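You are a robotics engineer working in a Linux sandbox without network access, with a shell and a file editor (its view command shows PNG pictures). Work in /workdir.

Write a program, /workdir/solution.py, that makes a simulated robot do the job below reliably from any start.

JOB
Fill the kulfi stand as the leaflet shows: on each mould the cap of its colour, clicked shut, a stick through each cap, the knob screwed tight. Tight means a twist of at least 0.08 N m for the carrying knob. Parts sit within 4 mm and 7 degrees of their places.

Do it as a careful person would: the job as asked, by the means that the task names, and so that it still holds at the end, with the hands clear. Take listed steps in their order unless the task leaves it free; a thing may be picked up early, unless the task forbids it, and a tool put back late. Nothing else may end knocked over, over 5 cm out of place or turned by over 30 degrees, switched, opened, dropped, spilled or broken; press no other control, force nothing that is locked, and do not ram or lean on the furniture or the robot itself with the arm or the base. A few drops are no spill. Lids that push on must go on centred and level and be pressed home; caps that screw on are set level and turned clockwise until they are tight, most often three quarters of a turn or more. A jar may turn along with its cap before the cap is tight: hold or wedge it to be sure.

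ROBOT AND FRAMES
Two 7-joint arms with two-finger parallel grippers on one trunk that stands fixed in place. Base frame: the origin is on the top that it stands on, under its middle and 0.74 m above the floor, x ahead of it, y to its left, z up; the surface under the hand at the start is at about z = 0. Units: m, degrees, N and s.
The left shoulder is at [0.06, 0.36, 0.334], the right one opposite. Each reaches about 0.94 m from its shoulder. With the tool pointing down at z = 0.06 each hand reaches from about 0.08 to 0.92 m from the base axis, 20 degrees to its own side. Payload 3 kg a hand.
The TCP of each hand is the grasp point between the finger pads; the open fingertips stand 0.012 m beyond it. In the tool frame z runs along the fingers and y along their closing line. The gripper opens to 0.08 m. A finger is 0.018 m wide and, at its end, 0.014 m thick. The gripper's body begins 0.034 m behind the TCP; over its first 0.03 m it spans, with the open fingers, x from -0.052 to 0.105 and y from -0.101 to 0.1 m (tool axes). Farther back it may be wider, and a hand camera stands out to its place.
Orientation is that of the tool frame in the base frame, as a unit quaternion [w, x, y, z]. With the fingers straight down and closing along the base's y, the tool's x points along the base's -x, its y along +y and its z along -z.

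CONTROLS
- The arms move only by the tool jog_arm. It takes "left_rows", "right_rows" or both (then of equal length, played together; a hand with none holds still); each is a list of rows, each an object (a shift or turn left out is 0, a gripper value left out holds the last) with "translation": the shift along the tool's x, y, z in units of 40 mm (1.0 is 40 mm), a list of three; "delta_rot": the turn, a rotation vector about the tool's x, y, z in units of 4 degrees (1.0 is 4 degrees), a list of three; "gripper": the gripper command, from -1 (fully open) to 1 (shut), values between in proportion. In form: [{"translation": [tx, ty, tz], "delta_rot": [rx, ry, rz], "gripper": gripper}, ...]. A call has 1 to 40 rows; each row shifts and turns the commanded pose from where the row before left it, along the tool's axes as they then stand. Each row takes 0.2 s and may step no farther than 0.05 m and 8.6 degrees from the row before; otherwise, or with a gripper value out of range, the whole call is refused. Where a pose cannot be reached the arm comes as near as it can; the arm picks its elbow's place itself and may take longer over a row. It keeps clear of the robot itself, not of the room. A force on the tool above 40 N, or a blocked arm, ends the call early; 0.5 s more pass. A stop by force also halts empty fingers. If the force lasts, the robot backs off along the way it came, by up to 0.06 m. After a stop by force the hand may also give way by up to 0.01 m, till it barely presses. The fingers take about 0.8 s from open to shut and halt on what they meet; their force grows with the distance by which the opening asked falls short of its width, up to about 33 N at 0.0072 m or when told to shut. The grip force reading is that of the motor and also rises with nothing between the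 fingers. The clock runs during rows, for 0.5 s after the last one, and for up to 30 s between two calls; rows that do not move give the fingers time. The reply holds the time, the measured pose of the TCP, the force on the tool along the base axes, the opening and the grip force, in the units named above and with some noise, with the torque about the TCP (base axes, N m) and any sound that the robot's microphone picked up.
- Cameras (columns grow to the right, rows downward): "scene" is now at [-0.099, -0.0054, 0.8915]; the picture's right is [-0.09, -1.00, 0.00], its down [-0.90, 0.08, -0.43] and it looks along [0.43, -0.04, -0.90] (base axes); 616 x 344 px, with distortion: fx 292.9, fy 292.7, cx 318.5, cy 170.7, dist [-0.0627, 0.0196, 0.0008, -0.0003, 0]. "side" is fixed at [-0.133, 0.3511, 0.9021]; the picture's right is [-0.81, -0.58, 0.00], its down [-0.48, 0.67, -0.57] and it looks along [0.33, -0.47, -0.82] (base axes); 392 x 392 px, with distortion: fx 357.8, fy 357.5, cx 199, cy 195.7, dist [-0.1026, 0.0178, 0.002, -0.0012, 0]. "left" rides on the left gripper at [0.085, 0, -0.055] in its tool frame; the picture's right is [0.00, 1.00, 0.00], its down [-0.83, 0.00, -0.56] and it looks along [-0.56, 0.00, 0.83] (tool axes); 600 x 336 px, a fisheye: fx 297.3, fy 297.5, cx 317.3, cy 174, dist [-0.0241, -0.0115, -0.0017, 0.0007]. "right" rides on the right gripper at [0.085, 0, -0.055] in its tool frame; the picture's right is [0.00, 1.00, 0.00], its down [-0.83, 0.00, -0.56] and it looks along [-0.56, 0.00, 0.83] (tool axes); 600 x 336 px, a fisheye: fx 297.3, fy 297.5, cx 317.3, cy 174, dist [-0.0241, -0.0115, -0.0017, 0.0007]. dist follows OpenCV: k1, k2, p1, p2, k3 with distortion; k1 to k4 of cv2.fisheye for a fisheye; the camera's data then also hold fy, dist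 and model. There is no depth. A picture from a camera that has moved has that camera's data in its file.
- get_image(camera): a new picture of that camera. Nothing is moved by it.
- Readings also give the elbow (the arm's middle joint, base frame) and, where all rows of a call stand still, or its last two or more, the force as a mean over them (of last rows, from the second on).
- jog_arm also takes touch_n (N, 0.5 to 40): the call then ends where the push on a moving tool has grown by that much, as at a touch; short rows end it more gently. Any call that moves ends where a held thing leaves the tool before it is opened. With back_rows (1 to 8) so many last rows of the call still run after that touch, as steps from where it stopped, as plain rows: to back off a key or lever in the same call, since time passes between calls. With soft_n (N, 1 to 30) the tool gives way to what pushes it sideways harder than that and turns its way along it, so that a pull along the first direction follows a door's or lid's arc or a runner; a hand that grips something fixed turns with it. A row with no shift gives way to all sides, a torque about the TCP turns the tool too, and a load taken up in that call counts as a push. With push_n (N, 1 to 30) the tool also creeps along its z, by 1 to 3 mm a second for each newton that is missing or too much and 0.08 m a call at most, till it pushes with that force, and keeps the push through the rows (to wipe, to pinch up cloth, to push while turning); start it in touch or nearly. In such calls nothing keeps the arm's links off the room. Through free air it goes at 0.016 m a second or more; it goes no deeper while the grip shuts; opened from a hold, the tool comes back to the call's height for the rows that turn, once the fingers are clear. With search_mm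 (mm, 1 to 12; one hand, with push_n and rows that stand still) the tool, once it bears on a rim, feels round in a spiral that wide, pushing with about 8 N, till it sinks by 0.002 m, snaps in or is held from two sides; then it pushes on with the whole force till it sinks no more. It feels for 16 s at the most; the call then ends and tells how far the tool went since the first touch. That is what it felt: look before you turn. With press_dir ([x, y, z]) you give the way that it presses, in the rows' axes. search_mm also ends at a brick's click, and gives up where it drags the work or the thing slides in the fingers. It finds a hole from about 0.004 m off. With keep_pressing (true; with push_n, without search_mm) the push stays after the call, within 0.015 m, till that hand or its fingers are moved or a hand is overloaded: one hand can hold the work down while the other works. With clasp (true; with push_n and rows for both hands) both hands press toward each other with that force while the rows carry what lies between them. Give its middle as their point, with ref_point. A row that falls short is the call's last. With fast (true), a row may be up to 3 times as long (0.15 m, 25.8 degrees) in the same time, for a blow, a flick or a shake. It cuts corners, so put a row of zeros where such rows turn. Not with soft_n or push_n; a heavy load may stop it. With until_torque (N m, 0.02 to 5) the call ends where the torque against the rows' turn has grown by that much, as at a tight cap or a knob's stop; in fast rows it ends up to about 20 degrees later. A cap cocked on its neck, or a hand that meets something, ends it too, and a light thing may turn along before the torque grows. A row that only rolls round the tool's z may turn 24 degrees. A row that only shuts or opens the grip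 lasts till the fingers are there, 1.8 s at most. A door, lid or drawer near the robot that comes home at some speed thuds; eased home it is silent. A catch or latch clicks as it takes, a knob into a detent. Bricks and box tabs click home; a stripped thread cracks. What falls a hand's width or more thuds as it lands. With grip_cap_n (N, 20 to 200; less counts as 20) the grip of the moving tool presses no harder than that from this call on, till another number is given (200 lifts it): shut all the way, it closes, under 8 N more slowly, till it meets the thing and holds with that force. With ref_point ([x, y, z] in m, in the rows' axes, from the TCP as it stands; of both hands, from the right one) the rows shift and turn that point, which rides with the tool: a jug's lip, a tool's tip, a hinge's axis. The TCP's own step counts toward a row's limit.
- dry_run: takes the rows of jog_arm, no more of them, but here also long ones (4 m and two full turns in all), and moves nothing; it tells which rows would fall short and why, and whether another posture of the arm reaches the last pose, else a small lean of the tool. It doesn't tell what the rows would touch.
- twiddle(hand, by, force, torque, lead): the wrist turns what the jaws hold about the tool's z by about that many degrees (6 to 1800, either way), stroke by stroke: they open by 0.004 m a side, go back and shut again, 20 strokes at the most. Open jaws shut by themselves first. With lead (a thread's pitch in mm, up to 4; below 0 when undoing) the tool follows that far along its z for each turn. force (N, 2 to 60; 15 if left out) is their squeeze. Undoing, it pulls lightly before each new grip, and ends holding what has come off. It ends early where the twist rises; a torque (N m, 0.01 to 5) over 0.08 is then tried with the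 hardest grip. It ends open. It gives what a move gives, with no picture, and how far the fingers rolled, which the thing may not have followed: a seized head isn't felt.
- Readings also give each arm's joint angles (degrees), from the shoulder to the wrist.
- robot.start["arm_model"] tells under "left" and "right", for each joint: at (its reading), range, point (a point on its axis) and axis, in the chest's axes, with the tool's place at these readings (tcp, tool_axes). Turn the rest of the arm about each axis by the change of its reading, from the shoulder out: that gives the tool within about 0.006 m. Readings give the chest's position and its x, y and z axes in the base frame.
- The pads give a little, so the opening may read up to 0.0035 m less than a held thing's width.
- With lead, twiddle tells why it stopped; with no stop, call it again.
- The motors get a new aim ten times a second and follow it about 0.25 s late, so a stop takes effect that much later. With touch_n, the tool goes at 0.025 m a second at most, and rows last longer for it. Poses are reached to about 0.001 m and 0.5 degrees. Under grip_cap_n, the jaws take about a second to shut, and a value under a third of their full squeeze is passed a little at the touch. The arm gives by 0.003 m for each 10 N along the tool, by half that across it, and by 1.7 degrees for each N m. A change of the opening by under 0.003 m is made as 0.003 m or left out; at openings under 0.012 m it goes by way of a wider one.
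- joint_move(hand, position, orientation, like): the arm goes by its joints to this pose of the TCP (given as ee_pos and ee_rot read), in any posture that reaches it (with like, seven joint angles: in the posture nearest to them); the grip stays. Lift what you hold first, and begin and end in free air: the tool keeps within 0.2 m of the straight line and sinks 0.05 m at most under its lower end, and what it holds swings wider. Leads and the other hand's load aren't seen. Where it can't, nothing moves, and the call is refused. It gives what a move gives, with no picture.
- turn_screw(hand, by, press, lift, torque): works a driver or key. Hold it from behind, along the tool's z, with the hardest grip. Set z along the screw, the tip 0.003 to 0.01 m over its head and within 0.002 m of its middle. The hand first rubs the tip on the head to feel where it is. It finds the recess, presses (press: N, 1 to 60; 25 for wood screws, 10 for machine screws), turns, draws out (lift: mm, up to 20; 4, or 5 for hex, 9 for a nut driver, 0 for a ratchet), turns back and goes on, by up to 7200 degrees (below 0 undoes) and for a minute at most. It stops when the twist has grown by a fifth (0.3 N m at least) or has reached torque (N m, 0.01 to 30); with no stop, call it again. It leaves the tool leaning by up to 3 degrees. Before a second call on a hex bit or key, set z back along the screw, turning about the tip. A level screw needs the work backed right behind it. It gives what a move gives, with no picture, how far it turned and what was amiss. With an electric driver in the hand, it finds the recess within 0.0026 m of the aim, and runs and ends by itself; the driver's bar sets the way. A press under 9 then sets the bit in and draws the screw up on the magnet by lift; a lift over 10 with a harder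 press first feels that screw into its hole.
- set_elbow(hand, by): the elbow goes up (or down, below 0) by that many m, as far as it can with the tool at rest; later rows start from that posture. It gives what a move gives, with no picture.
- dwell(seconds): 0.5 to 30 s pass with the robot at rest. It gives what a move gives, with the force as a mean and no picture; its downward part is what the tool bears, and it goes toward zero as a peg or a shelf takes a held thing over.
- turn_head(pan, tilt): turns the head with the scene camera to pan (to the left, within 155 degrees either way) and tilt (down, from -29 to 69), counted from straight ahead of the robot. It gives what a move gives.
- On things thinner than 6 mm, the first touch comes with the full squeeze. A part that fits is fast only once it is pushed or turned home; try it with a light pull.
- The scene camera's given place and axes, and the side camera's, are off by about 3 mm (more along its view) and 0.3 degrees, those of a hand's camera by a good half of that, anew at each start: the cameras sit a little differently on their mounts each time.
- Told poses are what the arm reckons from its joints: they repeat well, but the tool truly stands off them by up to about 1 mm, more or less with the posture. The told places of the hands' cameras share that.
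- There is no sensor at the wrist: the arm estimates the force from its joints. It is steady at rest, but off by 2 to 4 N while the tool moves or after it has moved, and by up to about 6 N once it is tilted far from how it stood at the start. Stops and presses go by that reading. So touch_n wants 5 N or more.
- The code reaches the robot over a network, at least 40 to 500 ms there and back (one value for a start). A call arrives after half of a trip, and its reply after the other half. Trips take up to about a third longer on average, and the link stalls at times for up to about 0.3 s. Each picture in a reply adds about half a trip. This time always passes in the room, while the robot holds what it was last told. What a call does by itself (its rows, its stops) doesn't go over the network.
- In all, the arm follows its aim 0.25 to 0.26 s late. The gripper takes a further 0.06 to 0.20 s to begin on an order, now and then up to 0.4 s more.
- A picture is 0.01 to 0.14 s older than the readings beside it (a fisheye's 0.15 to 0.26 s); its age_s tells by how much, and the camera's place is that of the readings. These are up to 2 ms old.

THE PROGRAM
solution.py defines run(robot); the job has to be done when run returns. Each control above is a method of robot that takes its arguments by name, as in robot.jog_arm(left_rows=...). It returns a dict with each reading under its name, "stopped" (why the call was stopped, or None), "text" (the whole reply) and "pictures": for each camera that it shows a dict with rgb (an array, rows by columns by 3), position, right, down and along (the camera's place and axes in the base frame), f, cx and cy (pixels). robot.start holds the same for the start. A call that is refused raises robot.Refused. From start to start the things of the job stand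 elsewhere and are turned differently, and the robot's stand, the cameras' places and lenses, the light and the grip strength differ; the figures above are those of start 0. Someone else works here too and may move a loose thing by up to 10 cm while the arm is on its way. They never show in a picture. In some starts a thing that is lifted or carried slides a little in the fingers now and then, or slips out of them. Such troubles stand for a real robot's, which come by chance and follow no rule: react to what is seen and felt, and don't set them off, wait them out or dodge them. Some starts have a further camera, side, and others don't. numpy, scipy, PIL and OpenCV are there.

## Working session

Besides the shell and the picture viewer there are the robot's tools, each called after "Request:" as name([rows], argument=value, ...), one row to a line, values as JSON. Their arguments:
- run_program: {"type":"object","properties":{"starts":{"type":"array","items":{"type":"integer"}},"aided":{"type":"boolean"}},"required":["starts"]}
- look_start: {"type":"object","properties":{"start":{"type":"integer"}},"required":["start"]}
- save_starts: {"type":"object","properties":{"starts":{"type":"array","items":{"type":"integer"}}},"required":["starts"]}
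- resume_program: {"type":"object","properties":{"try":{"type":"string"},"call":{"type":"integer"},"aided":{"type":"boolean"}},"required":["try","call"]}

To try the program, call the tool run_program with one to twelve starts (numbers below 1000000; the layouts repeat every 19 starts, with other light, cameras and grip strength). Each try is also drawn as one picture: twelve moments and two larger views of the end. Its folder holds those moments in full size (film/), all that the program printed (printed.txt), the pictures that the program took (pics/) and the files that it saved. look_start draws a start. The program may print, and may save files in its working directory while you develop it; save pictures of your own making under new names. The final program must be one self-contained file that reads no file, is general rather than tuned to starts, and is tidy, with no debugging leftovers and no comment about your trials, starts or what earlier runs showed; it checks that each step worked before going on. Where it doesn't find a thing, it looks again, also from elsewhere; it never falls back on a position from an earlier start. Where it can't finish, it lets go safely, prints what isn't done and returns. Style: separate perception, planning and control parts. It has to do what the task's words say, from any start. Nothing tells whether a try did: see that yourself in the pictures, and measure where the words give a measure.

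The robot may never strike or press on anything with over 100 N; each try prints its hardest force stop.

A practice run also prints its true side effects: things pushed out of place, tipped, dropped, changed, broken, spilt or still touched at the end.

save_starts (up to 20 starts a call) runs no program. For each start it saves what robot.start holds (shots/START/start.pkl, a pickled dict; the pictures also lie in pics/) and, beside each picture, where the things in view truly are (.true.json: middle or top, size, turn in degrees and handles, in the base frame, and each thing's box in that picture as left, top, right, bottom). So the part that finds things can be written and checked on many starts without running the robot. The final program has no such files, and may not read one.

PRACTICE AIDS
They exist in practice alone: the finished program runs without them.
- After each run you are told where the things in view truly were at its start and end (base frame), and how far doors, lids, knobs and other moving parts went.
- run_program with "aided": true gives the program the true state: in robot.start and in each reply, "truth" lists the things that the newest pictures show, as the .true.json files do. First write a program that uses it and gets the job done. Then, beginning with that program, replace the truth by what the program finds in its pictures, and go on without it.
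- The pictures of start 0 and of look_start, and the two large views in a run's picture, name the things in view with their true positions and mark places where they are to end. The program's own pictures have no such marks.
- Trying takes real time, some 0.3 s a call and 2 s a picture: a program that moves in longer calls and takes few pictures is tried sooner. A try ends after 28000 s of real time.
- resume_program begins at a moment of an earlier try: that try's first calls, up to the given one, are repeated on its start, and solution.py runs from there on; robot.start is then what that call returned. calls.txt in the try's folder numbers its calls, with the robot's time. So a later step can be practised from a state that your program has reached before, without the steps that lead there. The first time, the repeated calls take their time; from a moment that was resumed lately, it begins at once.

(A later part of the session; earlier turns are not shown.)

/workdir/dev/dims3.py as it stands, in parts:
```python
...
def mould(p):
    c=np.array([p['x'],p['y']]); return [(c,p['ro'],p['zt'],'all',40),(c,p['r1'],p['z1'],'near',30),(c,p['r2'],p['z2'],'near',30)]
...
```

Request:
run_program(starts=[154,155,156,157,158,159,160,161,162,163,164,165])

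```text
start 154: the program ran to its end; ended at 1041 s after 549 calls; force stops 0; side effects: none; picture: runs/048_start154/film.png
truly, at the start (base frame, m): kulfi stand middle [0.367, -0.092, 0.074], turned 163.0 degrees; mango mould middle [0.28, 0.112, 0.048], turned -86.0 degrees; bamboo stick middle [0.451, -0.293, 0.074], turned -90.0 degrees; pista mould middle [0.408, 0.282, 0.048], turned -86.0 degrees; bamboo stick middle [0.451, -0.343, 0.074], turned -90.0 degrees; rose mould middle [0.35, 0.187, 0.048], turned -86.0 degrees; bamboo stick middle [0.45, -0.393, 0.074], turned -90.0 degrees; malai mould middle [0.41, 0.125, 0.048], turned -76.0 degrees; bamboo stick middle [0.45, -0.443, 0.074], turned -90.0 degrees; jamun mould middle [0.219, 0.29, 0.048], turned -98.0 degrees; bamboo stick middle [0.45, -0.493, 0.074], turned -90.0 degrees; yellow mould cap middle [0.35, -0.373, 0.016], turned -90.0 degrees; green mould cap middle [0.26, -0.377, 0.016], turned -90.0 degrees; pink mould cap middle [0.356, -0.288, 0.016], turned -90.0 degrees; white mould cap middle [0.266, -0.292, 0.016], turned -90.0 degrees; purple mould cap middle [0.265, -0.462, 0.016], turned -90.0 degrees
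truly, at the end (base frame, m): kulfi stand middle [0.367, -0.092, 0.074], turned 163.0 degrees; mango mould middle [0.315, -0.055, 0.056], turned -108.0 degrees; bamboo stick middle [0.315, -0.056, 0.086], turned -80.0 degrees; pista mould middle [0.316, -0.131, 0.056], turned -82.0 degrees; bamboo stick middle [0.316, -0.13, 0.086], turned -98.0 degrees; rose mould middle [0.388, -0.152, 0.056], turned -83.0 degrees; bamboo stick middle [0.387, -0.03, 0.086], turned -30.0 degrees; malai mould middle [0.431, -0.091, 0.056], turned -75.0 degrees; bamboo stick middle [0.388, -0.152, 0.086], turned -86.0 degrees; jamun mould middle [0.386, -0.031, 0.056], turned -41.0 degrees; bamboo stick middle [0.431, -0.091, 0.086], turned -45.0 degrees; yellow mould cap middle [0.315, -0.055, 0.102], turned -81.0 degrees; green mould cap middle [0.316, -0.131, 0.102], turned 161.0 degrees; pink mould cap middle [0.388, -0.152, 0.102], turned -102.0 degrees; white mould cap middle [0.431, -0.091, 0.102], turned -41.0 degrees; purple mould cap middle [0.386, -0.031, 0.102], turned -78.0 degrees

start 155: the program ran to its end; ended at 1319 s after 661 calls; force stops 0; side effects: none; picture: runs/048_start155/film.png
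truly, at the start (base frame, m): kulfi stand middle [0.401, -0.057, 0.074], turned -78.0 degrees; mango mould middle [0.288, 0.137, 0.048], turned -87.0 degrees; bamboo stick middle [0.459, -0.258, 0.074], turned -88.0 degrees; pista mould middle [0.419, 0.304, 0.048], turned -87.0 degrees; bamboo stick middle [0.461, -0.308, 0.074], turned -88.0 degrees; rose mould middle [0.359, 0.211, 0.048], turned -87.0 degrees; bamboo stick middle [0.462, -0.358, 0.074], turned -88.0 degrees; malai mould middle [0.425, 0.135, 0.048], turned -46.0 degrees; bamboo stick middle [0.464, -0.408, 0.074], turned -88.0 degrees; jamun mould middle [0.289, 0.252, 0.048], turned -43.0 degrees; bamboo stick middle [0.465, -0.458, 0.074], turned -88.0 degrees; yellow mould cap middle [0.362, -0.341, 0.016], turned -88.0 degrees; green mould cap middle [0.272, -0.349, 0.016], turned -88.0 degrees; pink mould cap middle [0.364, -0.256, 0.016], turned -88.0 degrees; white mould cap middle [0.274, -0.264, 0.016], turned -88.0 degrees; purple mould cap middle [0.279, -0.434, 0.016], turned -88.0 degrees
truly, at the end (base frame, m): kulfi stand middle [0.401, -0.057, 0.074], turned -78.0 degrees; mango mould middle [0.338, -0.071, 0.056], turned -91.0 degrees; bamboo stick middle [0.339, -0.071, 0.086], turned -123.0 degrees; pista mould middle [0.394, -0.121, 0.056], turned -93.0 degrees; bamboo stick middle [0.445, -0.01, 0.086], turned 3.0 degrees; rose mould middle [0.459, -0.084, 0.056], turned -81.0 degrees; bamboo stick middle [0.368, -0.002, 0.086], turned -93.0 degrees; malai mould middle [0.445, -0.01, 0.056], turned -43.0 degrees; bamboo stick middle [0.394, -0.12, 0.086], turned -81.0 degrees; jamun mould middle [0.369, -0.002, 0.056], turned -100.0 degrees; bamboo stick middle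 [0.465, -0.458, 0.074], turned -88.0 degrees; yellow mould cap middle [0.338, -0.071, 0.102], turned -112.0 degrees; green mould cap middle [0.394, -0.121, 0.102], turned -149.0 degrees; pink mould cap middle [0.424, -0.282, 0.016], turned -84.0 degrees; white mould cap middle [0.445, -0.01, 0.102], turned -90.0 degrees; purple mould cap middle [0.369, -0.002, 0.102], turned -23.0 degrees
pink cap: the pink cap is not where it was; looking again
pink cap: there is no way to take the pink cap; looking again
pink cap: there is no way to take the pink cap; looking again
pink cap: there is no way to take the pink cap; looking again
pink cap: there is no way to take the pink cap; looking again
pink cap: there is no way to take the pink cap; looking again
pink cap: there is no way to take the pink cap; looking again
pink cap: there is no way to take the pink cap; looking again
pink cap: there is no way to take the pink cap; looking again
Not done: pink cap (there is no way to take the pink cap)
Not done: pink stick (its cap is not done)

start 156: the program ran to its end; ended at 1168 s after 538 calls; force stops 0; side effects: none; picture: runs/048_start156/film.png
truly, at the start (base frame, m): kulfi stand middle [0.422, 0.033, 0.074], turned -87.0 degrees; mango mould middle [0.287, 0.214, 0.048], turned -91.0 degrees; bamboo stick middle [0.454, -0.173, 0.074], turned -88.0 degrees; pista mould middle [0.43, 0.371, 0.048], turned -91.0 degrees; bamboo stick middle [0.456, -0.223, 0.074], turned -88.0 degrees; rose mould middle [0.363, 0.283, 0.048], turned -91.0 degrees; bamboo stick middle [0.458, -0.273, 0.074], turned -88.0 degrees; malai mould middle [0.471, 0.219, 0.048], turned -145.0 degrees; bamboo stick middle [0.46, -0.323, 0.074], turned -88.0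 degrees; jamun mould middle [0.241, 0.395, 0.048], turned 15.0 degrees; bamboo stick middle [0.462, -0.373, 0.074], turned -88.0 degrees; yellow mould cap middle [0.357, -0.257, 0.016], turned -88.0 degrees; green mould cap middle [0.268, -0.266, 0.016], turned -88.0 degrees; pink mould cap middle [0.359, -0.172, 0.016], turned -88.0 degrees; white mould cap middle [0.269, -0.181, 0.016], turned -88.0 degrees; purple mould cap middle [0.276, -0.351, 0.016], turned -88.0 degrees
truly, at the end (base frame, m): kulfi stand middle [0.422, 0.033, 0.074], turned -87.0 degrees; mango mould middle [0.358, 0.029, 0.056], turned -122.0 degrees; bamboo stick middle [0.358, 0.028, 0.086], turned -41.0 degrees; pista mould middle [0.406, -0.029, 0.056], turned -114.0 degrees; bamboo stick middle [0.472, 0.073, 0.086], turned -5.0 degrees; rose mould middle [0.476, -0.002, 0.056], turned -94.0 degrees; bamboo stick middle [0.399, 0.091, 0.086], turned -79.0 degrees; malai mould middle [0.472, 0.073, 0.056], turned -141.0 degrees; bamboo stick middle [0.406, -0.028, 0.086], turned -90.0 degrees; jamun mould middle [0.399, 0.092, 0.056], turned 129.0 degrees; bamboo stick middle [0.476, -0.002, 0.086], turned -78.0 degrees; yellow mould cap middle [0.358, 0.029, 0.102], turned -41.0 degrees; green mould cap middle [0.406, -0.029, 0.102], turned -143.0 degrees; pink mould cap middle [0.476, -0.002, 0.102], turned -60.0 degrees; white mould cap middle [0.472, 0.073, 0.102], turned -108.0 degrees; purple mould cap middle [0.399, 0.092, 0.102], turned -6.0 degrees

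start 157: the program ran to its end; ended at 1169 s after 570 calls; force stops 0; side effects: none; picture: runs/048_start157/film.png
truly, at the start (base frame, m): kulfi stand middle [0.423, 0.021, 0.074], turned 101.0 degrees; mango mould middle [0.299, 0.209, 0.048], turned -87.0 degrees; bamboo stick middle [0.436, -0.197, 0.074], turned -90.0 degrees; pista mould middle [0.432, 0.375, 0.048], turned -87.0 degrees; bamboo stick middle [0.436, -0.247, 0.074], turned -90.0 degrees; rose mould middle [0.371, 0.282, 0.048], turned -87.0 degrees; bamboo stick middle [0.436, -0.297, 0.074], turned -90.0 degrees; malai mould middle [0.476, 0.178, 0.048], turned -129.0 degrees; bamboo stick middle [0.436, -0.347, 0.074], turned -90.0 degrees; jamun mould middle [0.259, 0.427, 0.048], turned -124.0 degrees; bamboo stick middle [0.436, -0.397, 0.074], turned -90.0 degrees; yellow mould cap middle [0.336, -0.276, 0.016], turned -90.0 degrees; green mould cap middle [0.246, -0.281, 0.016], turned -90.0 degrees; pink mould cap middle [0.342, -0.191, 0.016], turned -90.0 degrees; white mould cap middle [0.252, -0.196, 0.016], turned -90.0 degrees; purple mould cap middle [0.251, -0.366, 0.016], turned -90.0 degrees
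truly, at the end (base frame, m): kulfi stand middle [0.423, 0.02, 0.074], turned 101.0 degrees; mango mould middle [0.365, 0.048, 0.056], turned -98.0 degrees; bamboo stick middle [0.365, 0.048, 0.086], turned -70.0 degrees; pista mould middle [0.379, -0.026, 0.056], turned -88.0 degrees; bamboo stick middle [0.43, 0.084, 0.086], turned -67.0 degrees; rose mould middle [0.454, -0.036, 0.056], turned -59.0 degrees; bamboo stick middle [0.486, 0.032, 0.086], turned -19.0 degrees; malai mould middle [0.486, 0.032, 0.056], turned -154.0 degrees; bamboo stick middle [0.379, -0.026, 0.086], turned -88.0 degrees; jamun mould middle [0.431, 0.084, 0.056], turned 7.0 degrees; bamboo stick middle [0.455, -0.036, 0.086], turned -92.0 degrees; yellow mould cap middle [0.365, 0.048, 0.102], turned -70.0 degrees; green mould cap middle [0.379, -0.026, 0.102], turned 47.0 degrees; pink mould cap middle [0.454, -0.036, 0.102], turned -92.0 degrees; white mould cap middle [0.486, 0.032, 0.102], turned -134.0 degrees; purple mould cap middle [0.431, 0.084, 0.102], turned -42.0 degrees
green cap: the green cap is not where it was; looking again

start 158: the program ran to its end; ended at 1184 s after 605 calls; force stops 0; side effects: none; picture: runs/048_start158/film.png
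truly, at the start (base frame, m): kulfi stand middle [0.387, 0.016, 0.074], turned 117.0 degrees; mango mould middle [0.303, 0.215, 0.048], turned -90.0 degrees; bamboo stick middle [0.417, -0.196, 0.074], turned -79.0 degrees; pista mould middle [0.443, 0.375, 0.048], turned -90.0 degrees; bamboo stick middle [0.426, -0.245, 0.074], turned -79.0 degrees; rose mould middle [0.378, 0.285, 0.048], turned -90.0 degrees; bamboo stick middle [0.435, -0.294, 0.074], turned -79.0 degrees; malai mould middle [0.403, 0.185, 0.048], turned 91.0 degrees; bamboo stick middle [0.444, -0.343, 0.074], turned -79.0 degrees; jamun mould middle [0.243, 0.376, 0.048], turned -34.0 degrees; bamboo stick middle [0.453, -0.393, 0.074], turned -79.0 degrees; yellow mould cap middle [0.333, -0.293, 0.016], turned -79.0 degrees; green mould cap middle [0.245, -0.315, 0.016], turned -79.0 degrees; pink mould cap middle [0.322, -0.209, 0.016], turned -79.0 degrees; white mould cap middle [0.235, -0.23, 0.016], turned -79.0 degrees; purple mould cap middle [0.266, -0.397, 0.016], turned -79.0 degrees
truly, at the end (base frame, m): kulfi stand middle [0.387, 0.016, 0.074], turned 117.0 degrees; mango mould middle [0.323, 0.025, 0.056], turned -99.0 degrees; bamboo stick middle [0.324, 0.025, 0.086], turned -45.0 degrees; pista mould middle [0.359, -0.041, 0.056], turned -101.0 degrees; bamboo stick middle [0.377, 0.079, 0.086], turned -94.0 degrees; rose mould middle [0.433, -0.03, 0.056], turned -90.0 degrees; bamboo stick middle [0.445, 0.046, 0.086], turned -10.0 degrees; malai mould middle [0.445, 0.046, 0.056], turned 84.0 degrees; bamboo stick middle [0.432, -0.029, 0.086], turned -82.0 degrees; jamun mould middle [0.378, 0.079, 0.056], turned 65.0 degrees; bamboo stick middle [0.359, -0.041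, 0.086], turned -72.0 degrees; yellow mould cap middle [0.323, 0.025, 0.102], turned -57.0 degrees; green mould cap middle [0.359, -0.041, 0.102], turned -159.0 degrees; pink mould cap middle [0.433, -0.03, 0.102], turned -74.0 degrees; white mould cap middle [0.445, 0.046, 0.102], turned -112.0 degrees; purple mould cap middle [0.378, 0.079, 0.102], turned -35.0 degrees
yellow mould: the right hand was stopped: stopped in row 4 (right hand): the held thing left the tool; the commanded pose is now the measured one; looking again
purple stick: the right hand was stopped: stopped in row 4 (right hand): the held thing left the tool; the commanded pose is now the measured one; looking again

start 159: the program ran to its end; ended at 1074 s after 527 calls; force stops 0; side effects: none; picture: runs/048_start159/film.png
truly, at the start (base frame, m): kulfi stand middle [0.341, 0.105, 0.074], turned -25.0 degrees; mango mould middle [0.28, 0.324, 0.048], turned -92.0 degrees; bamboo stick middle [0.436, -0.098, 0.074], turned -91.0 degrees; pista mould middle [0.427, 0.478, 0.048], turned -92.0 degrees; bamboo stick middle [0.435, -0.148, 0.074], turned -91.0 degrees; rose mould middle [0.358, 0.391, 0.048], turned -92.0 degrees; bamboo stick middle [0.434, -0.198, 0.074], turned -91.0 degrees; malai mould middle [0.469, 0.291, 0.048], turned -45.0 degrees; bamboo stick middle [0.432, -0.248, 0.074], turned -91.0 degrees; jamun mould middle [0.324, 0.457, 0.048], turned 138.0 degrees; bamboo stick middle [0.431, -0.298, 0.074], turned -91.0 degrees; yellow mould cap middle [0.334, -0.176, 0.016], turned -91.0 degrees; green mould cap middle [0.244, -0.178, 0.016], turned -91.0 degrees; pink mould cap middle [0.341, -0.091, 0.016], turned -91.0 degrees; white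 mould cap middle [0.251, -0.093, 0.016], turned -91.0 degrees; purple mould cap middle [0.247, -0.263, 0.016], turned -91.0 degrees
truly, at the end (base frame, m): kulfi stand middle [0.341, 0.105, 0.074], turned -25.0 degrees; mango mould middle [0.277, 0.113, 0.056], turned -145.0 degrees; bamboo stick middle [0.278, 0.113, 0.086], turned -52.0 degrees; pista mould middle [0.314, 0.047, 0.056], turned -99.0 degrees; bamboo stick middle [0.397, 0.137, 0.086], turned -108.0 degrees; rose mould middle [0.388, 0.062, 0.056], turned -120.0 degrees; bamboo stick middle [0.33, 0.168, 0.086], turned -94.0 degrees; malai mould middle [0.397, 0.136, 0.056], turned -51.0 degrees; bamboo stick middle [0.314, 0.046, 0.086], turned 8.0 degrees; jamun mould middle [0.329, 0.168, 0.056], turned -34.0 degrees; bamboo stick middle [0.388, 0.062, 0.086], turned -88.0 degrees; yellow mould cap middle [0.277, 0.113, 0.102], turned -144.0 degrees; green mould cap middle [0.314, 0.047, 0.102], turned 130.0 degrees; pink mould cap middle [0.388, 0.062, 0.102], turned -70.0 degrees; white mould cap middle [0.397, 0.136, 0.102], turned -122.0 degrees; purple mould cap middle [0.329, 0.168, 0.102], turned -21.0 degrees

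start 160: the program ran to its end; ended at 1182 s after 525 calls; force stops 0; side effects: none; picture: runs/048_start160/film.png
truly, at the start (base frame, m): kulfi stand middle [0.405, -0.061, 0.074], turned -94.0 degrees; mango mould middle [0.303, 0.165, 0.048], turned -90.0 degrees; bamboo stick middle [0.443, -0.25, 0.074], turned -86.0 degrees; pista mould middle [0.443, 0.325, 0.048], turned -90.0 degrees; bamboo stick middle [0.446, -0.3, 0.074], turned -86.0 degrees; rose mould middle [0.378, 0.235, 0.048], turned -90.0 degrees; bamboo stick middle [0.45, -0.349, 0.074], turned -86.0 degrees; malai mould middle [0.46, 0.137, 0.048], turned 14.0 degrees; bamboo stick middle [0.453, -0.399, 0.074], turned -86.0 degrees; jamun mould middle [0.179, 0.206, 0.044], turned -78.0 degrees; bamboo stick middle [0.457, -0.449, 0.074], turned -86.0 degrees; yellow mould cap middle [0.349, -0.336, 0.016], turned -86.0 degrees; green mould cap middle [0.259, -0.348, 0.016], turned -86.0 degrees; pink mould cap middle [0.348, -0.251, 0.016], turned -86.0 degrees; white mould cap middle [0.258, -0.263, 0.016], turned -86.0 degrees; purple mould cap middle [0.27, -0.432, 0.016], turned -86.0 degrees
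truly, at the end (base frame, m): kulfi stand middle [0.405, -0.061, 0.074], turned -94.0 degrees; mango mould middle [0.341, -0.057, 0.056], turned -94.0 degrees; bamboo stick middle [0.341, -0.057, 0.086], turned -42.0 degrees; pista mould middle [0.381, -0.121, 0.056], turned -83.0 degrees; bamboo stick middle [0.46, -0.027, 0.086], turned -14.0 degrees; rose mould middle [0.454, -0.103, 0.056], turned -127.0 degrees; bamboo stick middle [0.39, 0.001, 0.086], turned -85.0 degrees; malai mould middle [0.46, -0.028, 0.056], turned 10.0 degrees; bamboo stick middle [0.381, -0.12, 0.086], turned -76.0 degrees; jamun mould middle [0.39, 0.001, 0.056], turned 41.0 degrees; bamboo stick middle [0.454, -0.104, 0.086], turned -86.0 degrees; yellow mould cap middle [0.341, -0.057, 0.102], turned -55.0 degrees; green mould cap middle [0.381, -0.121, 0.102], turned -150.0 degrees; pink mould cap middle [0.454, -0.103, 0.102], turned -66.0 degrees; white mould cap middle [0.46, -0.028, 0.102], turned -4.0 degrees; purple mould cap middle [0.39, 0.001, 0.102], turned -33.0 degrees

start 161: the program ran to its end; ended at 1068 s after 528 calls; force stops 0; side effects: none; picture: runs/048_start161/film.png
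truly, at the start (base frame, m): kulfi stand middle [0.421, 0.008, 0.074], turned -83.0 degrees; mango mould middle [0.296, 0.194, 0.048], turned -87.0 degrees; bamboo stick middle [0.414, -0.183, 0.074], turned -83.0 degrees; pista mould middle [0.428, 0.361, 0.048], turned -87.0 degrees; bamboo stick middle [0.419, -0.232, 0.074], turned -83.0 degrees; rose mould middle [0.367, 0.267, 0.048], turned -87.0 degrees; bamboo stick middle [0.425, -0.282, 0.074], turned -83.0 degrees; malai mould middle [0.461, 0.167, 0.048], turned 63.0 degrees; bamboo stick middle [0.431, -0.332, 0.074], turned -83.0 degrees; jamun mould middle [0.241, 0.344, 0.048], turned 160.0 degrees; bamboo stick middle [0.436, -0.381, 0.074], turned -83.0 degrees; yellow mould cap middle [0.323, -0.273, 0.016], turned -83.0 degrees; green mould cap middle [0.235, -0.289, 0.016], turned -83.0 degrees; pink mould cap middle [0.319, -0.188, 0.016], turned -83.0 degrees; white mould cap middle [0.23, -0.204, 0.016], turned -83.0 degrees; purple mould cap middle [0.249, -0.373, 0.016], turned -83.0 degrees
truly, at the end (base frame, m): kulfi stand middle [0.421, 0.007, 0.074], turned -83.0 degrees; mango mould middle [0.357, -0.002, 0.056], turned -114.0 degrees; bamboo stick middle [0.357, -0.001, 0.086], turned -36.0 degrees; pista mould middle [0.41, -0.056, 0.056], turned -109.0 degrees; bamboo stick middle [0.478, -0.023, 0.086], turned -72.0 degrees; rose mould middle [0.478, -0.023, 0.056], turned -118.0 degrees; bamboo stick middle [0.394, 0.066, 0.086], turned -73.0 degrees; malai mould middle [0.468, 0.051, 0.056], turned 59.0 degrees; bamboo stick middle [0.409, -0.055, 0.086], turned -83.0 degrees; jamun mould middle [0.394, 0.065, 0.056], turned -115.0 degrees; bamboo stick middle [0.468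, 0.052, 0.086], turned -37.0 degrees; yellow mould cap middle [0.357, -0.002, 0.102], turned -41.0 degrees; green mould cap middle [0.41, -0.056, 0.102], turned -164.0 degrees; pink mould cap middle [0.478, -0.023, 0.102], turned -57.0 degrees; white mould cap middle [0.468, 0.051, 0.102], turned -94.0 degrees; purple mould cap middle [0.394, 0.065, 0.102], turned 62.0 degrees

start 162: the program ran to its end; ended at 1251 s after 579 calls; force stops 0; side effects: none; picture: runs/048_start162/film.png
truly, at the start (base frame, m): kulfi stand middle [0.34, 0.108, 0.074], turned -16.0 degrees; mango mould middle [0.253, 0.315, 0.048], turned -90.0 degrees; bamboo stick middle [0.405, -0.086, 0.074], turned -89.0 degrees; pista mould middle [0.393, 0.475, 0.048], turned -90.0 degrees; bamboo stick middle [0.406, -0.136, 0.074], turned -89.0 degrees; rose mould middle [0.328, 0.385, 0.048], turned -90.0 degrees; bamboo stick middle [0.407, -0.186, 0.074], turned -89.0 degrees; malai mould middle [0.451, 0.319, 0.048], turned -77.0 degrees; bamboo stick middle [0.408, -0.236, 0.074], turned -89.0 degrees; jamun mould middle [0.271, 0.413, 0.048], turned 95.0 degrees; bamboo stick middle [0.409, -0.286, 0.074], turned -89.0 degrees; yellow mould cap middle [0.306, -0.168, 0.016], turned -89.0 degrees; green mould cap middle [0.217, -0.175, 0.016], turned -89.0 degrees; pink mould cap middle [0.31, -0.083, 0.016], turned -89.0 degrees; white mould cap middle [0.22, -0.09, 0.016], turned -89.0 degrees; purple mould cap middle [0.223, -0.259, 0.016], turned -89.0 degrees
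truly, at the end (base frame, m): kulfi stand middle [0.34, 0.108, 0.074], turned -16.0 degrees; mango mould middle [0.276, 0.106, 0.056], turned 72.0 degrees; bamboo stick middle [0.276, 0.106, 0.086], turned -43.0 degrees; pista mould middle [0.322, 0.046, 0.056], turned -104.0 degrees; bamboo stick middle [0.318, 0.169, 0.086], turned -86.0 degrees; rose mould middle [0.393, 0.072, 0.056], turned -95.0 degrees; bamboo stick middle [0.391, 0.147, 0.086], turned -98.0 degrees; malai mould middle [0.391, 0.147, 0.056], turned -86.0 degrees; bamboo stick middle [0.392, 0.071, 0.086], turned -80.0 degrees; jamun mould middle [0.319, 0.169, 0.056], turned -111.0 degrees; bamboo stick middle [0.321, 0.046, 0.086], turned -90.0 degrees; yellow mould cap middle [0.276, 0.106, 0.102], turned -47.0 degrees; green mould cap middle [0.322, 0.046, 0.102], turned 130.0 degrees; pink mould cap middle [0.393, 0.072, 0.102], turned -64.0 degrees; white mould cap middle [0.391, 0.147, 0.102], turned -100.0 degrees; purple mould cap middle [0.319, 0.169, 0.102], turned -20.0 degrees
green mould: the left hand was stopped: stopped in row 4 (left hand): the held thing left the tool; the commanded pose is now the measured one; looking again

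start 163: the program ran to its end; ended at 1110 s after 578 calls; force stops 0; side effects: none; picture: runs/048_start163/film.png
truly, at the start (base frame, m): kulfi stand middle [0.392, 0.026, 0.074], turned 103.0 degrees; mango mould middle [0.303, 0.215, 0.048], turned -90.0 degrees; bamboo stick middle [0.427, -0.18, 0.074], turned -87.0 degrees; pista mould middle [0.443, 0.375, 0.048], turned -90.0 degrees; bamboo stick middle [0.429, -0.23, 0.074], turned -87.0 degrees; rose mould middle [0.378, 0.285, 0.048], turned -90.0 degrees; bamboo stick middle [0.432, -0.28, 0.074], turned -87.0 degrees; malai mould middle [0.447, 0.222, 0.048], turned 71.0 degrees; bamboo stick middle [0.435, -0.33, 0.074], turned -87.0 degrees; jamun mould middle [0.246, 0.353, 0.048], turned -174.0 degrees; bamboo stick middle [0.438, -0.38, 0.074], turned -87.0 degrees; yellow mould cap middle [0.331, -0.266, 0.016], turned -87.0 degrees; green mould cap middle [0.242, -0.276, 0.016], turned -87.0 degrees; pink mould cap middle [0.332, -0.18, 0.016], turned -87.0 degrees; white mould cap middle [0.242, -0.19, 0.016], turned -87.0 degrees; purple mould cap middle [0.251, -0.36, 0.016], turned -87.0 degrees
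truly, at the end (base frame, m): kulfi stand middle [0.392, 0.025, 0.074], turned 102.0 degrees; mango mould middle [0.333, 0.05, 0.056], turned -99.0 degrees; bamboo stick middle [0.333, 0.051, 0.086], turned -63.0 degrees; pista mould middle [0.35, -0.022, 0.056], turned -87.0 degrees; bamboo stick middle [0.455, 0.04, 0.086], turned -33.0 degrees; rose mould middle [0.425, -0.031, 0.056], turned -89.0 degrees; bamboo stick middle [0.399, 0.089, 0.086], turned -65.0 degrees; malai mould middle [0.456, 0.039, 0.056], turned 70.0 degrees; bamboo stick middle [0.426, -0.031, 0.086], turned -85.0 degrees; jamun mould middle [0.399, 0.089, 0.056], turned -89.0 degrees; bamboo stick middle [0.351, -0.022, 0.086], turned -96.0 degrees; yellow mould cap middle [0.333, 0.05, 0.102], turned -70.0 degrees; green mould cap middle [0.35, -0.022, 0.102], turned 122.0 degrees; pink mould cap middle [0.425, -0.031, 0.102], turned -86.0 degrees; white mould cap middle [0.456, 0.039, 0.102], turned -134.0 degrees; purple mould cap middle [0.399, 0.089, 0.102], turned 22.0 degrees
yellow mould: the right hand was stopped: stopped in row 4 (right hand): the held thing left the tool; the commanded pose is now the measured one; looking again

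start 164: the program ran to its end; ended at 1104 s after 543 calls; force stops 0; side effects: none; picture: runs/048_start164/film.png
truly, at the start (base frame, m): kulfi stand middle [0.34, 0.064, 0.074], turned -70.0 degrees; mango mould middle [0.303, 0.265, 0.048], turned -90.0 degrees; bamboo stick middle [0.423, -0.142, 0.074], turned -91.0 degrees; pista mould middle [0.443, 0.425, 0.048], turned -90.0 degrees; bamboo stick middle [0.422, -0.192, 0.074], turned -91.0 degrees; rose mould middle [0.378, 0.335, 0.048], turned -90.0 degrees; bamboo stick middle [0.422, -0.242, 0.074], turned -91.0 degrees; malai mould middle [0.463, 0.255, 0.048], turned -90.0 degrees; bamboo stick middle [0.421, -0.292, 0.074], turned -91.0 degrees; jamun mould middle [0.321, 0.473, 0.048], turned -13.0 degrees; bamboo stick middle [0.421, -0.342, 0.074], turned -91.0 degrees; yellow mould cap middle [0.322, -0.221, 0.016], turned -91.0 degrees; green mould cap middle [0.232, -0.225, 0.016], turned -91.0 degrees; pink mould cap middle [0.328, -0.136, 0.016], turned -91.0 degrees; white mould cap middle [0.238, -0.14, 0.016], turned -91.0 degrees; purple mould cap middle [0.236, -0.31, 0.016], turned -91.0 degrees
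truly, at the end (base frame, m): kulfi stand middle [0.34, 0.064, 0.074], turned -70.0 degrees; mango mould middle [0.28, 0.042, 0.056], turned -115.0 degrees; bamboo stick middle [0.281, 0.042, 0.086], turned -26.0 degrees; pista mould middle [0.342, 0.001, 0.056], turned 179.0 degrees; bamboo stick middle [0.302, 0.114, 0.086], turned -87.0 degrees; rose mould middle [0.402, 0.046, 0.056], turned -92.0 degrees; bamboo stick middle [0.377, 0.118, 0.086], turned 10.0 degrees; malai mould middle [0.377, 0.117, 0.056], turned -89.0 degrees; bamboo stick middle [0.343, 0.001, 0.086], turned -89.0 degrees; jamun mould middle [0.302, 0.115, 0.056], turned -143.0 degrees; bamboo stick middle [0.402, 0.046, 0.086], turned -62.0 degrees; yellow mould cap middle [0.28, 0.042, 0.102], turned -101.0 degrees; green mould cap middle [0.342, 0.001, 0.102], turned 141.0 degrees; pink mould cap middle [0.402, 0.046, 0.102], turned -47.0 degrees; white mould cap middle [0.377, 0.117, 0.102], turned -94.0 degrees; purple mould cap middle [0.302, 0.115, 0.102], turned 35.0 degrees

start 165: the program ran to its end; ended at 1023 s after 539 calls; force stops 0; side effects: none; picture: runs/048_start165/film.png
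truly, at the start (base frame, m): kulfi stand middle [0.405, 0.063, 0.074], turned 72.0 degrees; mango mould middle [0.293, 0.273, 0.048], turned -87.0 degrees; bamboo stick middle [0.46, -0.137, 0.074], turned -89.0 degrees; pista mould middle [0.425, 0.44, 0.048], turned -87.0 degrees; bamboo stick middle [0.461, -0.187, 0.074], turned -89.0 degrees; rose mould middle [0.364, 0.347, 0.048], turned -87.0 degrees; bamboo stick middle [0.463, -0.237, 0.074], turned -89.0 degrees; malai mould middle [0.413, 0.265, 0.048], turned -131.0 degrees; bamboo stick middle [0.464, -0.287, 0.074], turned -89.0 degrees; jamun mould middle [0.321, 0.409, 0.048], turned 135.0 degrees; bamboo stick middle [0.465, -0.337, 0.074], turned -89.0 degrees; yellow mould cap middle [0.362, -0.22, 0.016], turned -89.0 degrees; green mould cap middle [0.272, -0.227, 0.016], turned -89.0 degrees; pink mould cap middle [0.365, -0.135, 0.016], turned -89.0 degrees; white mould cap middle [0.275, -0.142, 0.016], turned -89.0 degrees; purple mould cap middle [0.279, -0.312, 0.016], turned -89.0 degrees
truly, at the end (base frame, m): kulfi stand middle [0.405, 0.063, 0.074], turned 72.0 degrees; mango mould middle [0.343, 0.043, 0.056], turned -104.0 degrees; bamboo stick middle [0.343, 0.043, 0.086], turned -25.0 degrees; pista mould middle [0.405, -0.002, 0.056], turned 149.0 degrees; bamboo stick middle [0.443, 0.113, 0.086], turned 10.0 degrees; rose mould middle [0.466, 0.043, 0.056], turned -89.0 degrees; bamboo stick middle [0.368, 0.114, 0.086], turned -87.0 degrees; malai mould middle [0.442, 0.114, 0.056], turned -122.0 degrees; bamboo stick middle [0.405, -0.002, 0.086], turned -88.0 degrees; jamun mould middle [0.368, 0.115, 0.056], turned -27.0 degrees; bamboo stick middle [0.466, 0.042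, 0.086], turned -62.0 degrees; yellow mould cap middle [0.343, 0.043, 0.102], turned -113.0 degrees; green mould cap middle [0.405, -0.002, 0.103], turned 143.0 degrees; pink mould cap middle [0.466, 0.043, 0.102], turned -47.0 degrees; white mould cap middle [0.442, 0.114, 0.102], turned -90.0 degrees; purple mould cap middle [0.368, 0.115, 0.102], turned 18.0 degrees
```

```bash
cd /workdir; export OMP_NUM_THREADS=1; python3 - <<'E'
import glob,re,numpy as np
rows=[];n=0
for f in sorted(glob.glob('runs/0*/trace.txt')):
    r=f.split('/')[1]
    t=open(f).read()
    if 'truth:' not in t and int(r[:3])<48: continue
    n+=1
    for m in re.finditer(r"truth: (\w+ mould(?: cap)?|kulfi stand) \[([^\]]*)\] -> \[([^\]]*)\] tilt (\d+)",t):
        a,b=np.array(eval(m[2])),np.array(eval(m[3]))
        d=np.linalg.norm((a-b)[:2])
        if d>0.02 and abs(a[2]-b[2])<0.006 and int(m[4])<3 and a[2]<0.05 and b[2]<0.05: rows.append((r,m[1],a[:2],b[:2],d))
print(n,len(rows))
for r in rows[-45:]: print(r[0],r[1],r[2],r[3],'%.3f'%r[4])
E
grep -l "not where it was" runs/04[38]*/printed.txt | wc -l; ls -d runs/04[38]* | wc -l
```

```text
166 40
020_start13 green mould cap [ 0.272 -0.227] [ 0.335 -0.222] 0.063
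021_start11 yellow mould cap [ 0.331 -0.266] [ 0.375 -0.322] 0.071
021_start12 yellow mould cap [ 0.322 -0.221] [ 0.375 -0.196] 0.059
026_start34 pink mould cap [ 0.368 -0.253] [ 0.304 -0.329] 0.099
029_start43 purple mould cap [ 0.251 -0.366] [ 0.262 -0.268] 0.099
029_start47 purple mould cap [ 0.249 -0.373] [ 0.295 -0.342] 0.055
029_start48 green mould cap [ 0.217 -0.175] [ 0.295 -0.171] 0.078
030_start20 pista mould [0.443 0.375] [0.43  0.305] 0.071
030_start24 jamun mould [0.258 0.427] [0.38  0.184] 0.272
030_start24 green mould cap [ 0.246 -0.281] [ 0.342 -0.094] 0.210
030_start25 green mould cap [ 0.246 -0.314] [ 0.261 -0.274] 0.043
030_start25 purple mould cap [ 0.266 -0.397] [ 0.283 -0.355] 0.045
030_start28 mango mould [0.296 0.194] [0.322 0.11 ] 0.088
030_start28 white mould cap [ 0.23  -0.204] [ 0.251 -0.226] 0.030
030_start31 purple mould cap [ 0.236 -0.31 ] [ 0.298 -0.285] 0.067
030_start38 purple mould cap [ 0.264 -0.483] [ 0.311 -0.465] 0.050
030_start38 pink mould cap [ 0.344 -0.268] [ 0.337 -0.303] 0.036
030_start44 green mould cap [ 0.245 -0.315] [ 0.286 -0.308] 0.042
033_start4 pink mould cap [ 0.359 -0.172] [ 0.4   -0.099] 0.084
033_start8 white mould cap [ 0.259 -0.263] [ 0.32  -0.152] 0.127
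034_start51 pink mould cap [ 0.365 -0.135] [ 0.366 -0.22 ] 0.085
034_start54 white mould cap [ 0.238 -0.099] [ 0.249 -0.15 ] 0.052
034_start56 green mould cap [ 0.244 -0.379] [ 0.323 -0.407] 0.084
034_start6 green mould cap [ 0.246 -0.314] [ 0.339 -0.305] 0.093
034_start8 white mould cap [ 0.258 -0.263] [ 0.29  -0.352] 0.095
035_start59 purple mould cap [0.383 0.117] [0.408 0.205] 0.091
035_start61 green mould cap [ 0.268 -0.266] [ 0.335 -0.268] 0.067
035_start62 yellow mould cap [ 0.336 -0.276] [ 0.308 -0.332] 0.063
035_start65 yellow mould cap [ 0.349 -0.336] [ 0.388 -0.399] 0.074
036_start103 green mould cap [ 0.265 -0.351] [ 0.333 -0.379] 0.074
036_start106 pink mould cap [ 0.332 -0.18 ] [ 0.369 -0.09 ] 0.097
036_start107 white mould cap [ 0.238 -0.14 ] [ 0.231 -0.228] 0.088
037_start102 white mould cap [ 0.253 -0.094] [ 0.268 -0.15 ] 0.058
037_start109 yellow mould cap [ 0.324 -0.365] [ 0.343 -0.42 ] 0.058
038_start110 green mould cap [ 0.272 -0.341] [ 0.353 -0.392] 0.096
042_start125 purple mould cap [ 0.251 -0.36 ] [ 0.291 -0.301] 0.071
045_start133 jamun mould [0.164 0.201] [0.287 0.186] 0.124
045_start139 pista mould [0.443 0.375] [0.414 0.251] 0.127
046_start131 pista mould [0.437 0.381] [0.414 0.303] 0.081
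046_start144 jamun mould [0.246 0.353] [0.285 0.284] 0.079
6
24
```

```bash
cd /workdir; cat src/e_control.py; sed -n 275,310p src/d_planning.py; grep -n "def columns" -A14 src/b_vision.py
```

```text
# ======================================================================================
# Control: one hand's moves, grip and pictures
# ======================================================================================

FULL_OPENING = 0.08
GUARD = 7.0  # N: the push at which a careful move ends


class Trouble(Exception):
    """A step did not work out."""


class Refusal(Trouble):
    """The robot did not accept a call."""


class Hand:
    """Drives one arm and keeps its latest readings."""

    def __init__(self, robot, side, readings):
        self.robot, self.side, self.readings = robot, side, readings
        self.arm = Arm(robot.start["arm_model"][side], np.array(robot.start["chest position"]))
        self.other = None
        self.mount = CAMERA_MOUNT
        self.held = None       # the part between the fingers, with its body in the tool's axes
        self.width = 0.0       # what the jaws should read on that part
        self.way_out = []      # the corners of the way up from a grasp, while the hand is on it
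        self.commanded = None  # the TCP and axes that the arm was last told, where they are known
        self.sounds = []

    def call(self, control, **arguments):
        try:
            reply = getattr(self.robot, control)(**arguments)
        except self.robot.Refused as refusal:
            self.commanded = None
            raise Refusal(f"{control} was refused: {refusal}") from refusal
        self.readings.update(reply)
        if reply.get("heard"):
            self.sounds.append(str(reply["heard"]))
        return reply

    def reading(self, name):
        return np.array(self.readings[f"{self.side}_{name}"], float)

    @property
    def axes(self):
        return Rotation.from_quat(np.roll(self.reading("ee_rot"), -1)).as_matrix()

    @property
    def pose(self):
        return pose_of(self.reading("ee_pos"), self.axes)

    @property
    def posture(self):
        return self.reading("joint angles")

    @property
    def opening(self):
        return float(self.reading("gripper_width"))

    def jog(self, rows, **options):
        return self.call("jog_arm", **{f"{self.side}_rows": rows}, **options)

    def play(self, poses, **options):
        """Jogs through the poses; tells whether something stopped it."""
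        position, axes = self.commanded or (self.pose[:3], self.axes)
        rows = []
        for pose, next_axes in zip(poses, tool_axes(poses)):
            turn = Rotation.from_matrix(axes.T @ next_axes).as_rotvec(degrees=True)
            shares = int(np.linalg.norm(turn) / 8.4) + 1  # a hand that was stopped aslant may have far to turn
            turning = {"delta_rot": (turn / shares / 4).tolist()}
            rows.append({"translation": ((pose[:3] - position) @ axes / 0.04).tolist(), **turning})
            rows += (shares - 1) * [turning]
            position, axes = pose[:3], next_axes
        reply = self.jog(rows, **options)
        self.commanded = None if reply["stopped"] or "out of reach" in reply["text"] else (position, axes)
        return bool(reply["stopped"])

    def move(self, goal, step=0.035, turn=0.0, **options):
        """Moves to the pose, turning the way that is nearest to turn; tells whether something stopped it."""
        for _ in range(2):
            start, goal = self.pose, np.array(goal, float)
            goal[3] = start[3] + turn + wrap(goal[3] - start[3] - turn)
            goal[4] = start[4] + wrap(goal[4] - start[4])
            span = goal - start
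            count = int(max(1.15 * np.linalg.norm(span[:3]) / step, np.linalg.norm(span[3:]) / 7.0)) + 1
            for poses in np.array_split(self.arm.way(start, goal, count), count // 31 + 1):
                if self.play(poses, **options):
                    return True
            miss = np.linalg.norm(self.pose[:3] - goal[:3])
            if miss < 0.002 and abs(wrap(self.pose[3] - goal[3])) < 1.5:
                return False
            self.commanded, turn = None, 0.0
        if miss > 0.004 or abs(wrap(self.pose[3] - goal[3])) > 3:
            raise Trouble(f"the {self.side} hand fell short of its aim")
        return False

    def go(self, goal, **options):
        """A move through free air; one that goes down among the things is slow, and a touch ends it."""
        if goal[2] < min(self.pose[2], HOVER_HEIGHT) - 0.01:
            options["touch_n"] = GUARD
        if self.move(goal, **options):
            raise Trouble(f"the {self.side} hand was stopped: {self.readings['stopped']}")

    def rise(self, height):
        if self.pose[2] < height - 0.002:
            self.go(at_height(self.pose, height))

    def leave(self, height=None):
        """Goes up the way that it came, to the height or else to where it hovered."""
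        for corner in self.way_out[:-1]:
            if corner[2] > self.pose[2] - 0.01:
                self.go(corner)
        hover, self.way_out = max([HOVER_HEIGHT] + [corner[2] for corner in self.way_out]), []
        self.rise(height or hover)

    def feel_down(self, pose, slowly_from=0.008):
        """Sinks to a little below the pose, ending at a touch; tells whether there was one."""
        if self.pose[2] > pose[2] + slowly_from + 0.002 and self.move(lifted(pose, slowly_from), touch_n=GUARD):
            return True
        goal = lifted(pose, -0.007)
        rows = int(np.clip((self.pose[2] - goal[2]) / 0.0018, 2, 40))
        return self.play(self.arm.way(self.pose, goal, rows), touch_n=GUARD) or self.pose[2] > goal[2] + 0.002

    def travel(self, posture, space):
        """Takes the posture, by the joints and high above the work."""
        if np.abs(self.posture - posture).max() < 3:
            return
        if self.pose[2] < TRAVEL_HEIGHT - 0.02:
            self.rise(HOVER_HEIGHT)
            self.go(self.arm.at_ease(at_height(self.pose, TRAVEL_HEIGHT)))
        arm = self.arm.among(self.other.arm.capsules(self.other.posture), self.held and self.held.body)
        for variant in range(8):
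            hops = plan_travel(arm, self.posture, posture, space, variant)
            if hops:
                with suppress(Refusal):
                    return self.hop(np.array(hops))
        raise Trouble(f"no free way for the {self.side} arm")

    def hop(self, postures):
        _, _, positions, axes = self.arm.frames(postures)
        self.commanded = None
        for like, position, quaternion in zip(postures, positions, Rotation.from_matrix(axes).as_quat()):
            if self.call("joint_move", hand=self.side, position=position.tolist(),
                         orientation=np.roll(quaternion, 1).tolist(), like=like.tolist())["stopped"]:
                raise Trouble(f"the {self.side} arm was stopped on its way")
        self.commanded = positions[-1], axes[-1]

    def press(self, force, seconds, **options):
        """Presses straight down with that force."""
        self.jog([{}] * round(seconds / 0.2), push_n=force, press_dir=(-UP @ self.axes).tolist(), **options)
        self.commanded = None

    def screw(self, angle, torque):
        """Turns what lies between the jaws down a fine thread; tells whether it has come tight."""
        reply = self.call("twiddle", hand=self.side, by=angle, force=20, torque=torque, lead=1.0)
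        self.commanded = None
        return "torque asked" in (reply["stopped"] or "")

    def grip(self, opening):
        self.jog([{"gripper": float(np.clip(1 - 2 * opening / FULL_OPENING, -1, 1))}])

    def seize(self, part, height):
        """Shuts the jaws on a part at that height along it."""
        self.grip(0.0)
        self.held = Part(part.kind, part.colour, in_tool(part.body, self.pose))
        self.width = part.kind.shape.width_at(height)
        self.check_grip()

    def release(self):
        self.grip(self.held.kind.opening)
        self.held = None

    def is_gripping(self):
        return self.held is not None and abs(self.opening - self.width) < 0.003

    def check_grip(self):
        if not self.is_gripping():
            raise Trouble(f"the {self.held.kind.name} is not between the fingers")

    def held_body(self):
        return self.held.body.moved((self.axes, self.pose[:3]))

    def look_at_held(self):
        """Sees how the part sits between the fingers; gives the view and the part's body."""
        view = self.look()
        self.check_grip()
        body = track_held(view, self.held.body.moved((view.tool, view.tcp)))
        if body is None:
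            raise Trouble(f"the held {self.held.kind.name} can't be made out")
        self.held.body = body.moved((view.tool.T, -view.tool.T @ view.tcp))
        return view, body

    def look(self):
        """A picture of the hand's camera, taken at rest."""
        self.call("dwell", seconds=0.5)
        picture = self.call("get_image", camera=self.side)["pictures"][self.side]
        return View(picture, self.reading("ee_pos"), self.opening, self.mount)
def awkwardness(postures):
    """A small cost for an elbow or a wrist that is swung aside."""
    return (postures[:, 2] / 100) ** 2 + (postures[:, 4] / 200) ** 2


@dataclass
class Plan:
    """How one hand gets to a pose: the posture to travel to, and what that and all that follows costs."""
    hand: str
    pose: np.ndarray
    sidestep: np.ndarray
    posture: np.ndarray
    cost: float
    height: float = 0.0   # at which it takes the part
    shallow: float = 0.0  # how far over the part's axis the TCP stays


def plan_carries(arm, postures, starts, ends, costs, space):
    """For each start, the best of the end poses to go over to and sink to.

    Gives those poses, with the yaw unwrapped the way the hand is to turn, and the ways' costs.
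    """
    each = 2 * len(ends)
    postures, starts = np.repeat(postures, each, 0), np.repeat(starts, each, 0)
    goals = np.tile(np.repeat(ends, 2, 0), (len(starts) // each, 1))
    turn = wrap(goals[:, 3] - starts[:, 3])
    turn[1::2] -= 360 * np.sign(turn[1::2] + 1e-9)
    goals[:, 3] = starts[:, 3] + turn
    over = at_height(goals, starts[:, 2])
    total = np.tile(np.repeat(costs, 2), len(starts) // each) + np.abs(turn) / 500
    live = np.abs(turn) < 290
    total[~live] = np.inf
    postures, across = arm.follow(postures[live], [starts[live], over[live]], space)
    postures, down = arm.follow(postures, [over[live], goals[live]], space)
    total[live] += across + down + awkwardness(postures)
    best = total.reshape(-1, each).argmin(1) + np.arange(0, len(total), each)
34:    def columns(self):
35-        """Upright columns (x, y, radius, top) that together cover it."""
36-        sin, radius = np.hypot(*self.axis[:2]), self.shape.radius
37-        ends = self.at(np.linspace(0, self.shape.height, 2 + int(self.shape.height * sin / 0.012))[:, None])
38-        return [(*(first + last)[:2] / 2, radius + np.linalg.norm((last - first)[:2]) / 2,
39-                 max(first[2], last[2]) + radius * sin) for first, last in zip(ends, ends[1:])]
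40-
41-    def ring(self, height, radius):
42-        """Points on a circle round the axis."""
43-        side = unit(np.cross(self.axis, np.eye(3)[np.abs(self.axis).argmin()]))
44-        return self.at(height) + radius * heading(np.arange(0, 360, 22.5)) @ [side, np.cross(self.axis, side)]
45-
46-    def moved(self, motion):
47-        rot, shift = motion
48-        return Body(self.shape, rot @ self.foot + shift, rot @ self.axis)
```

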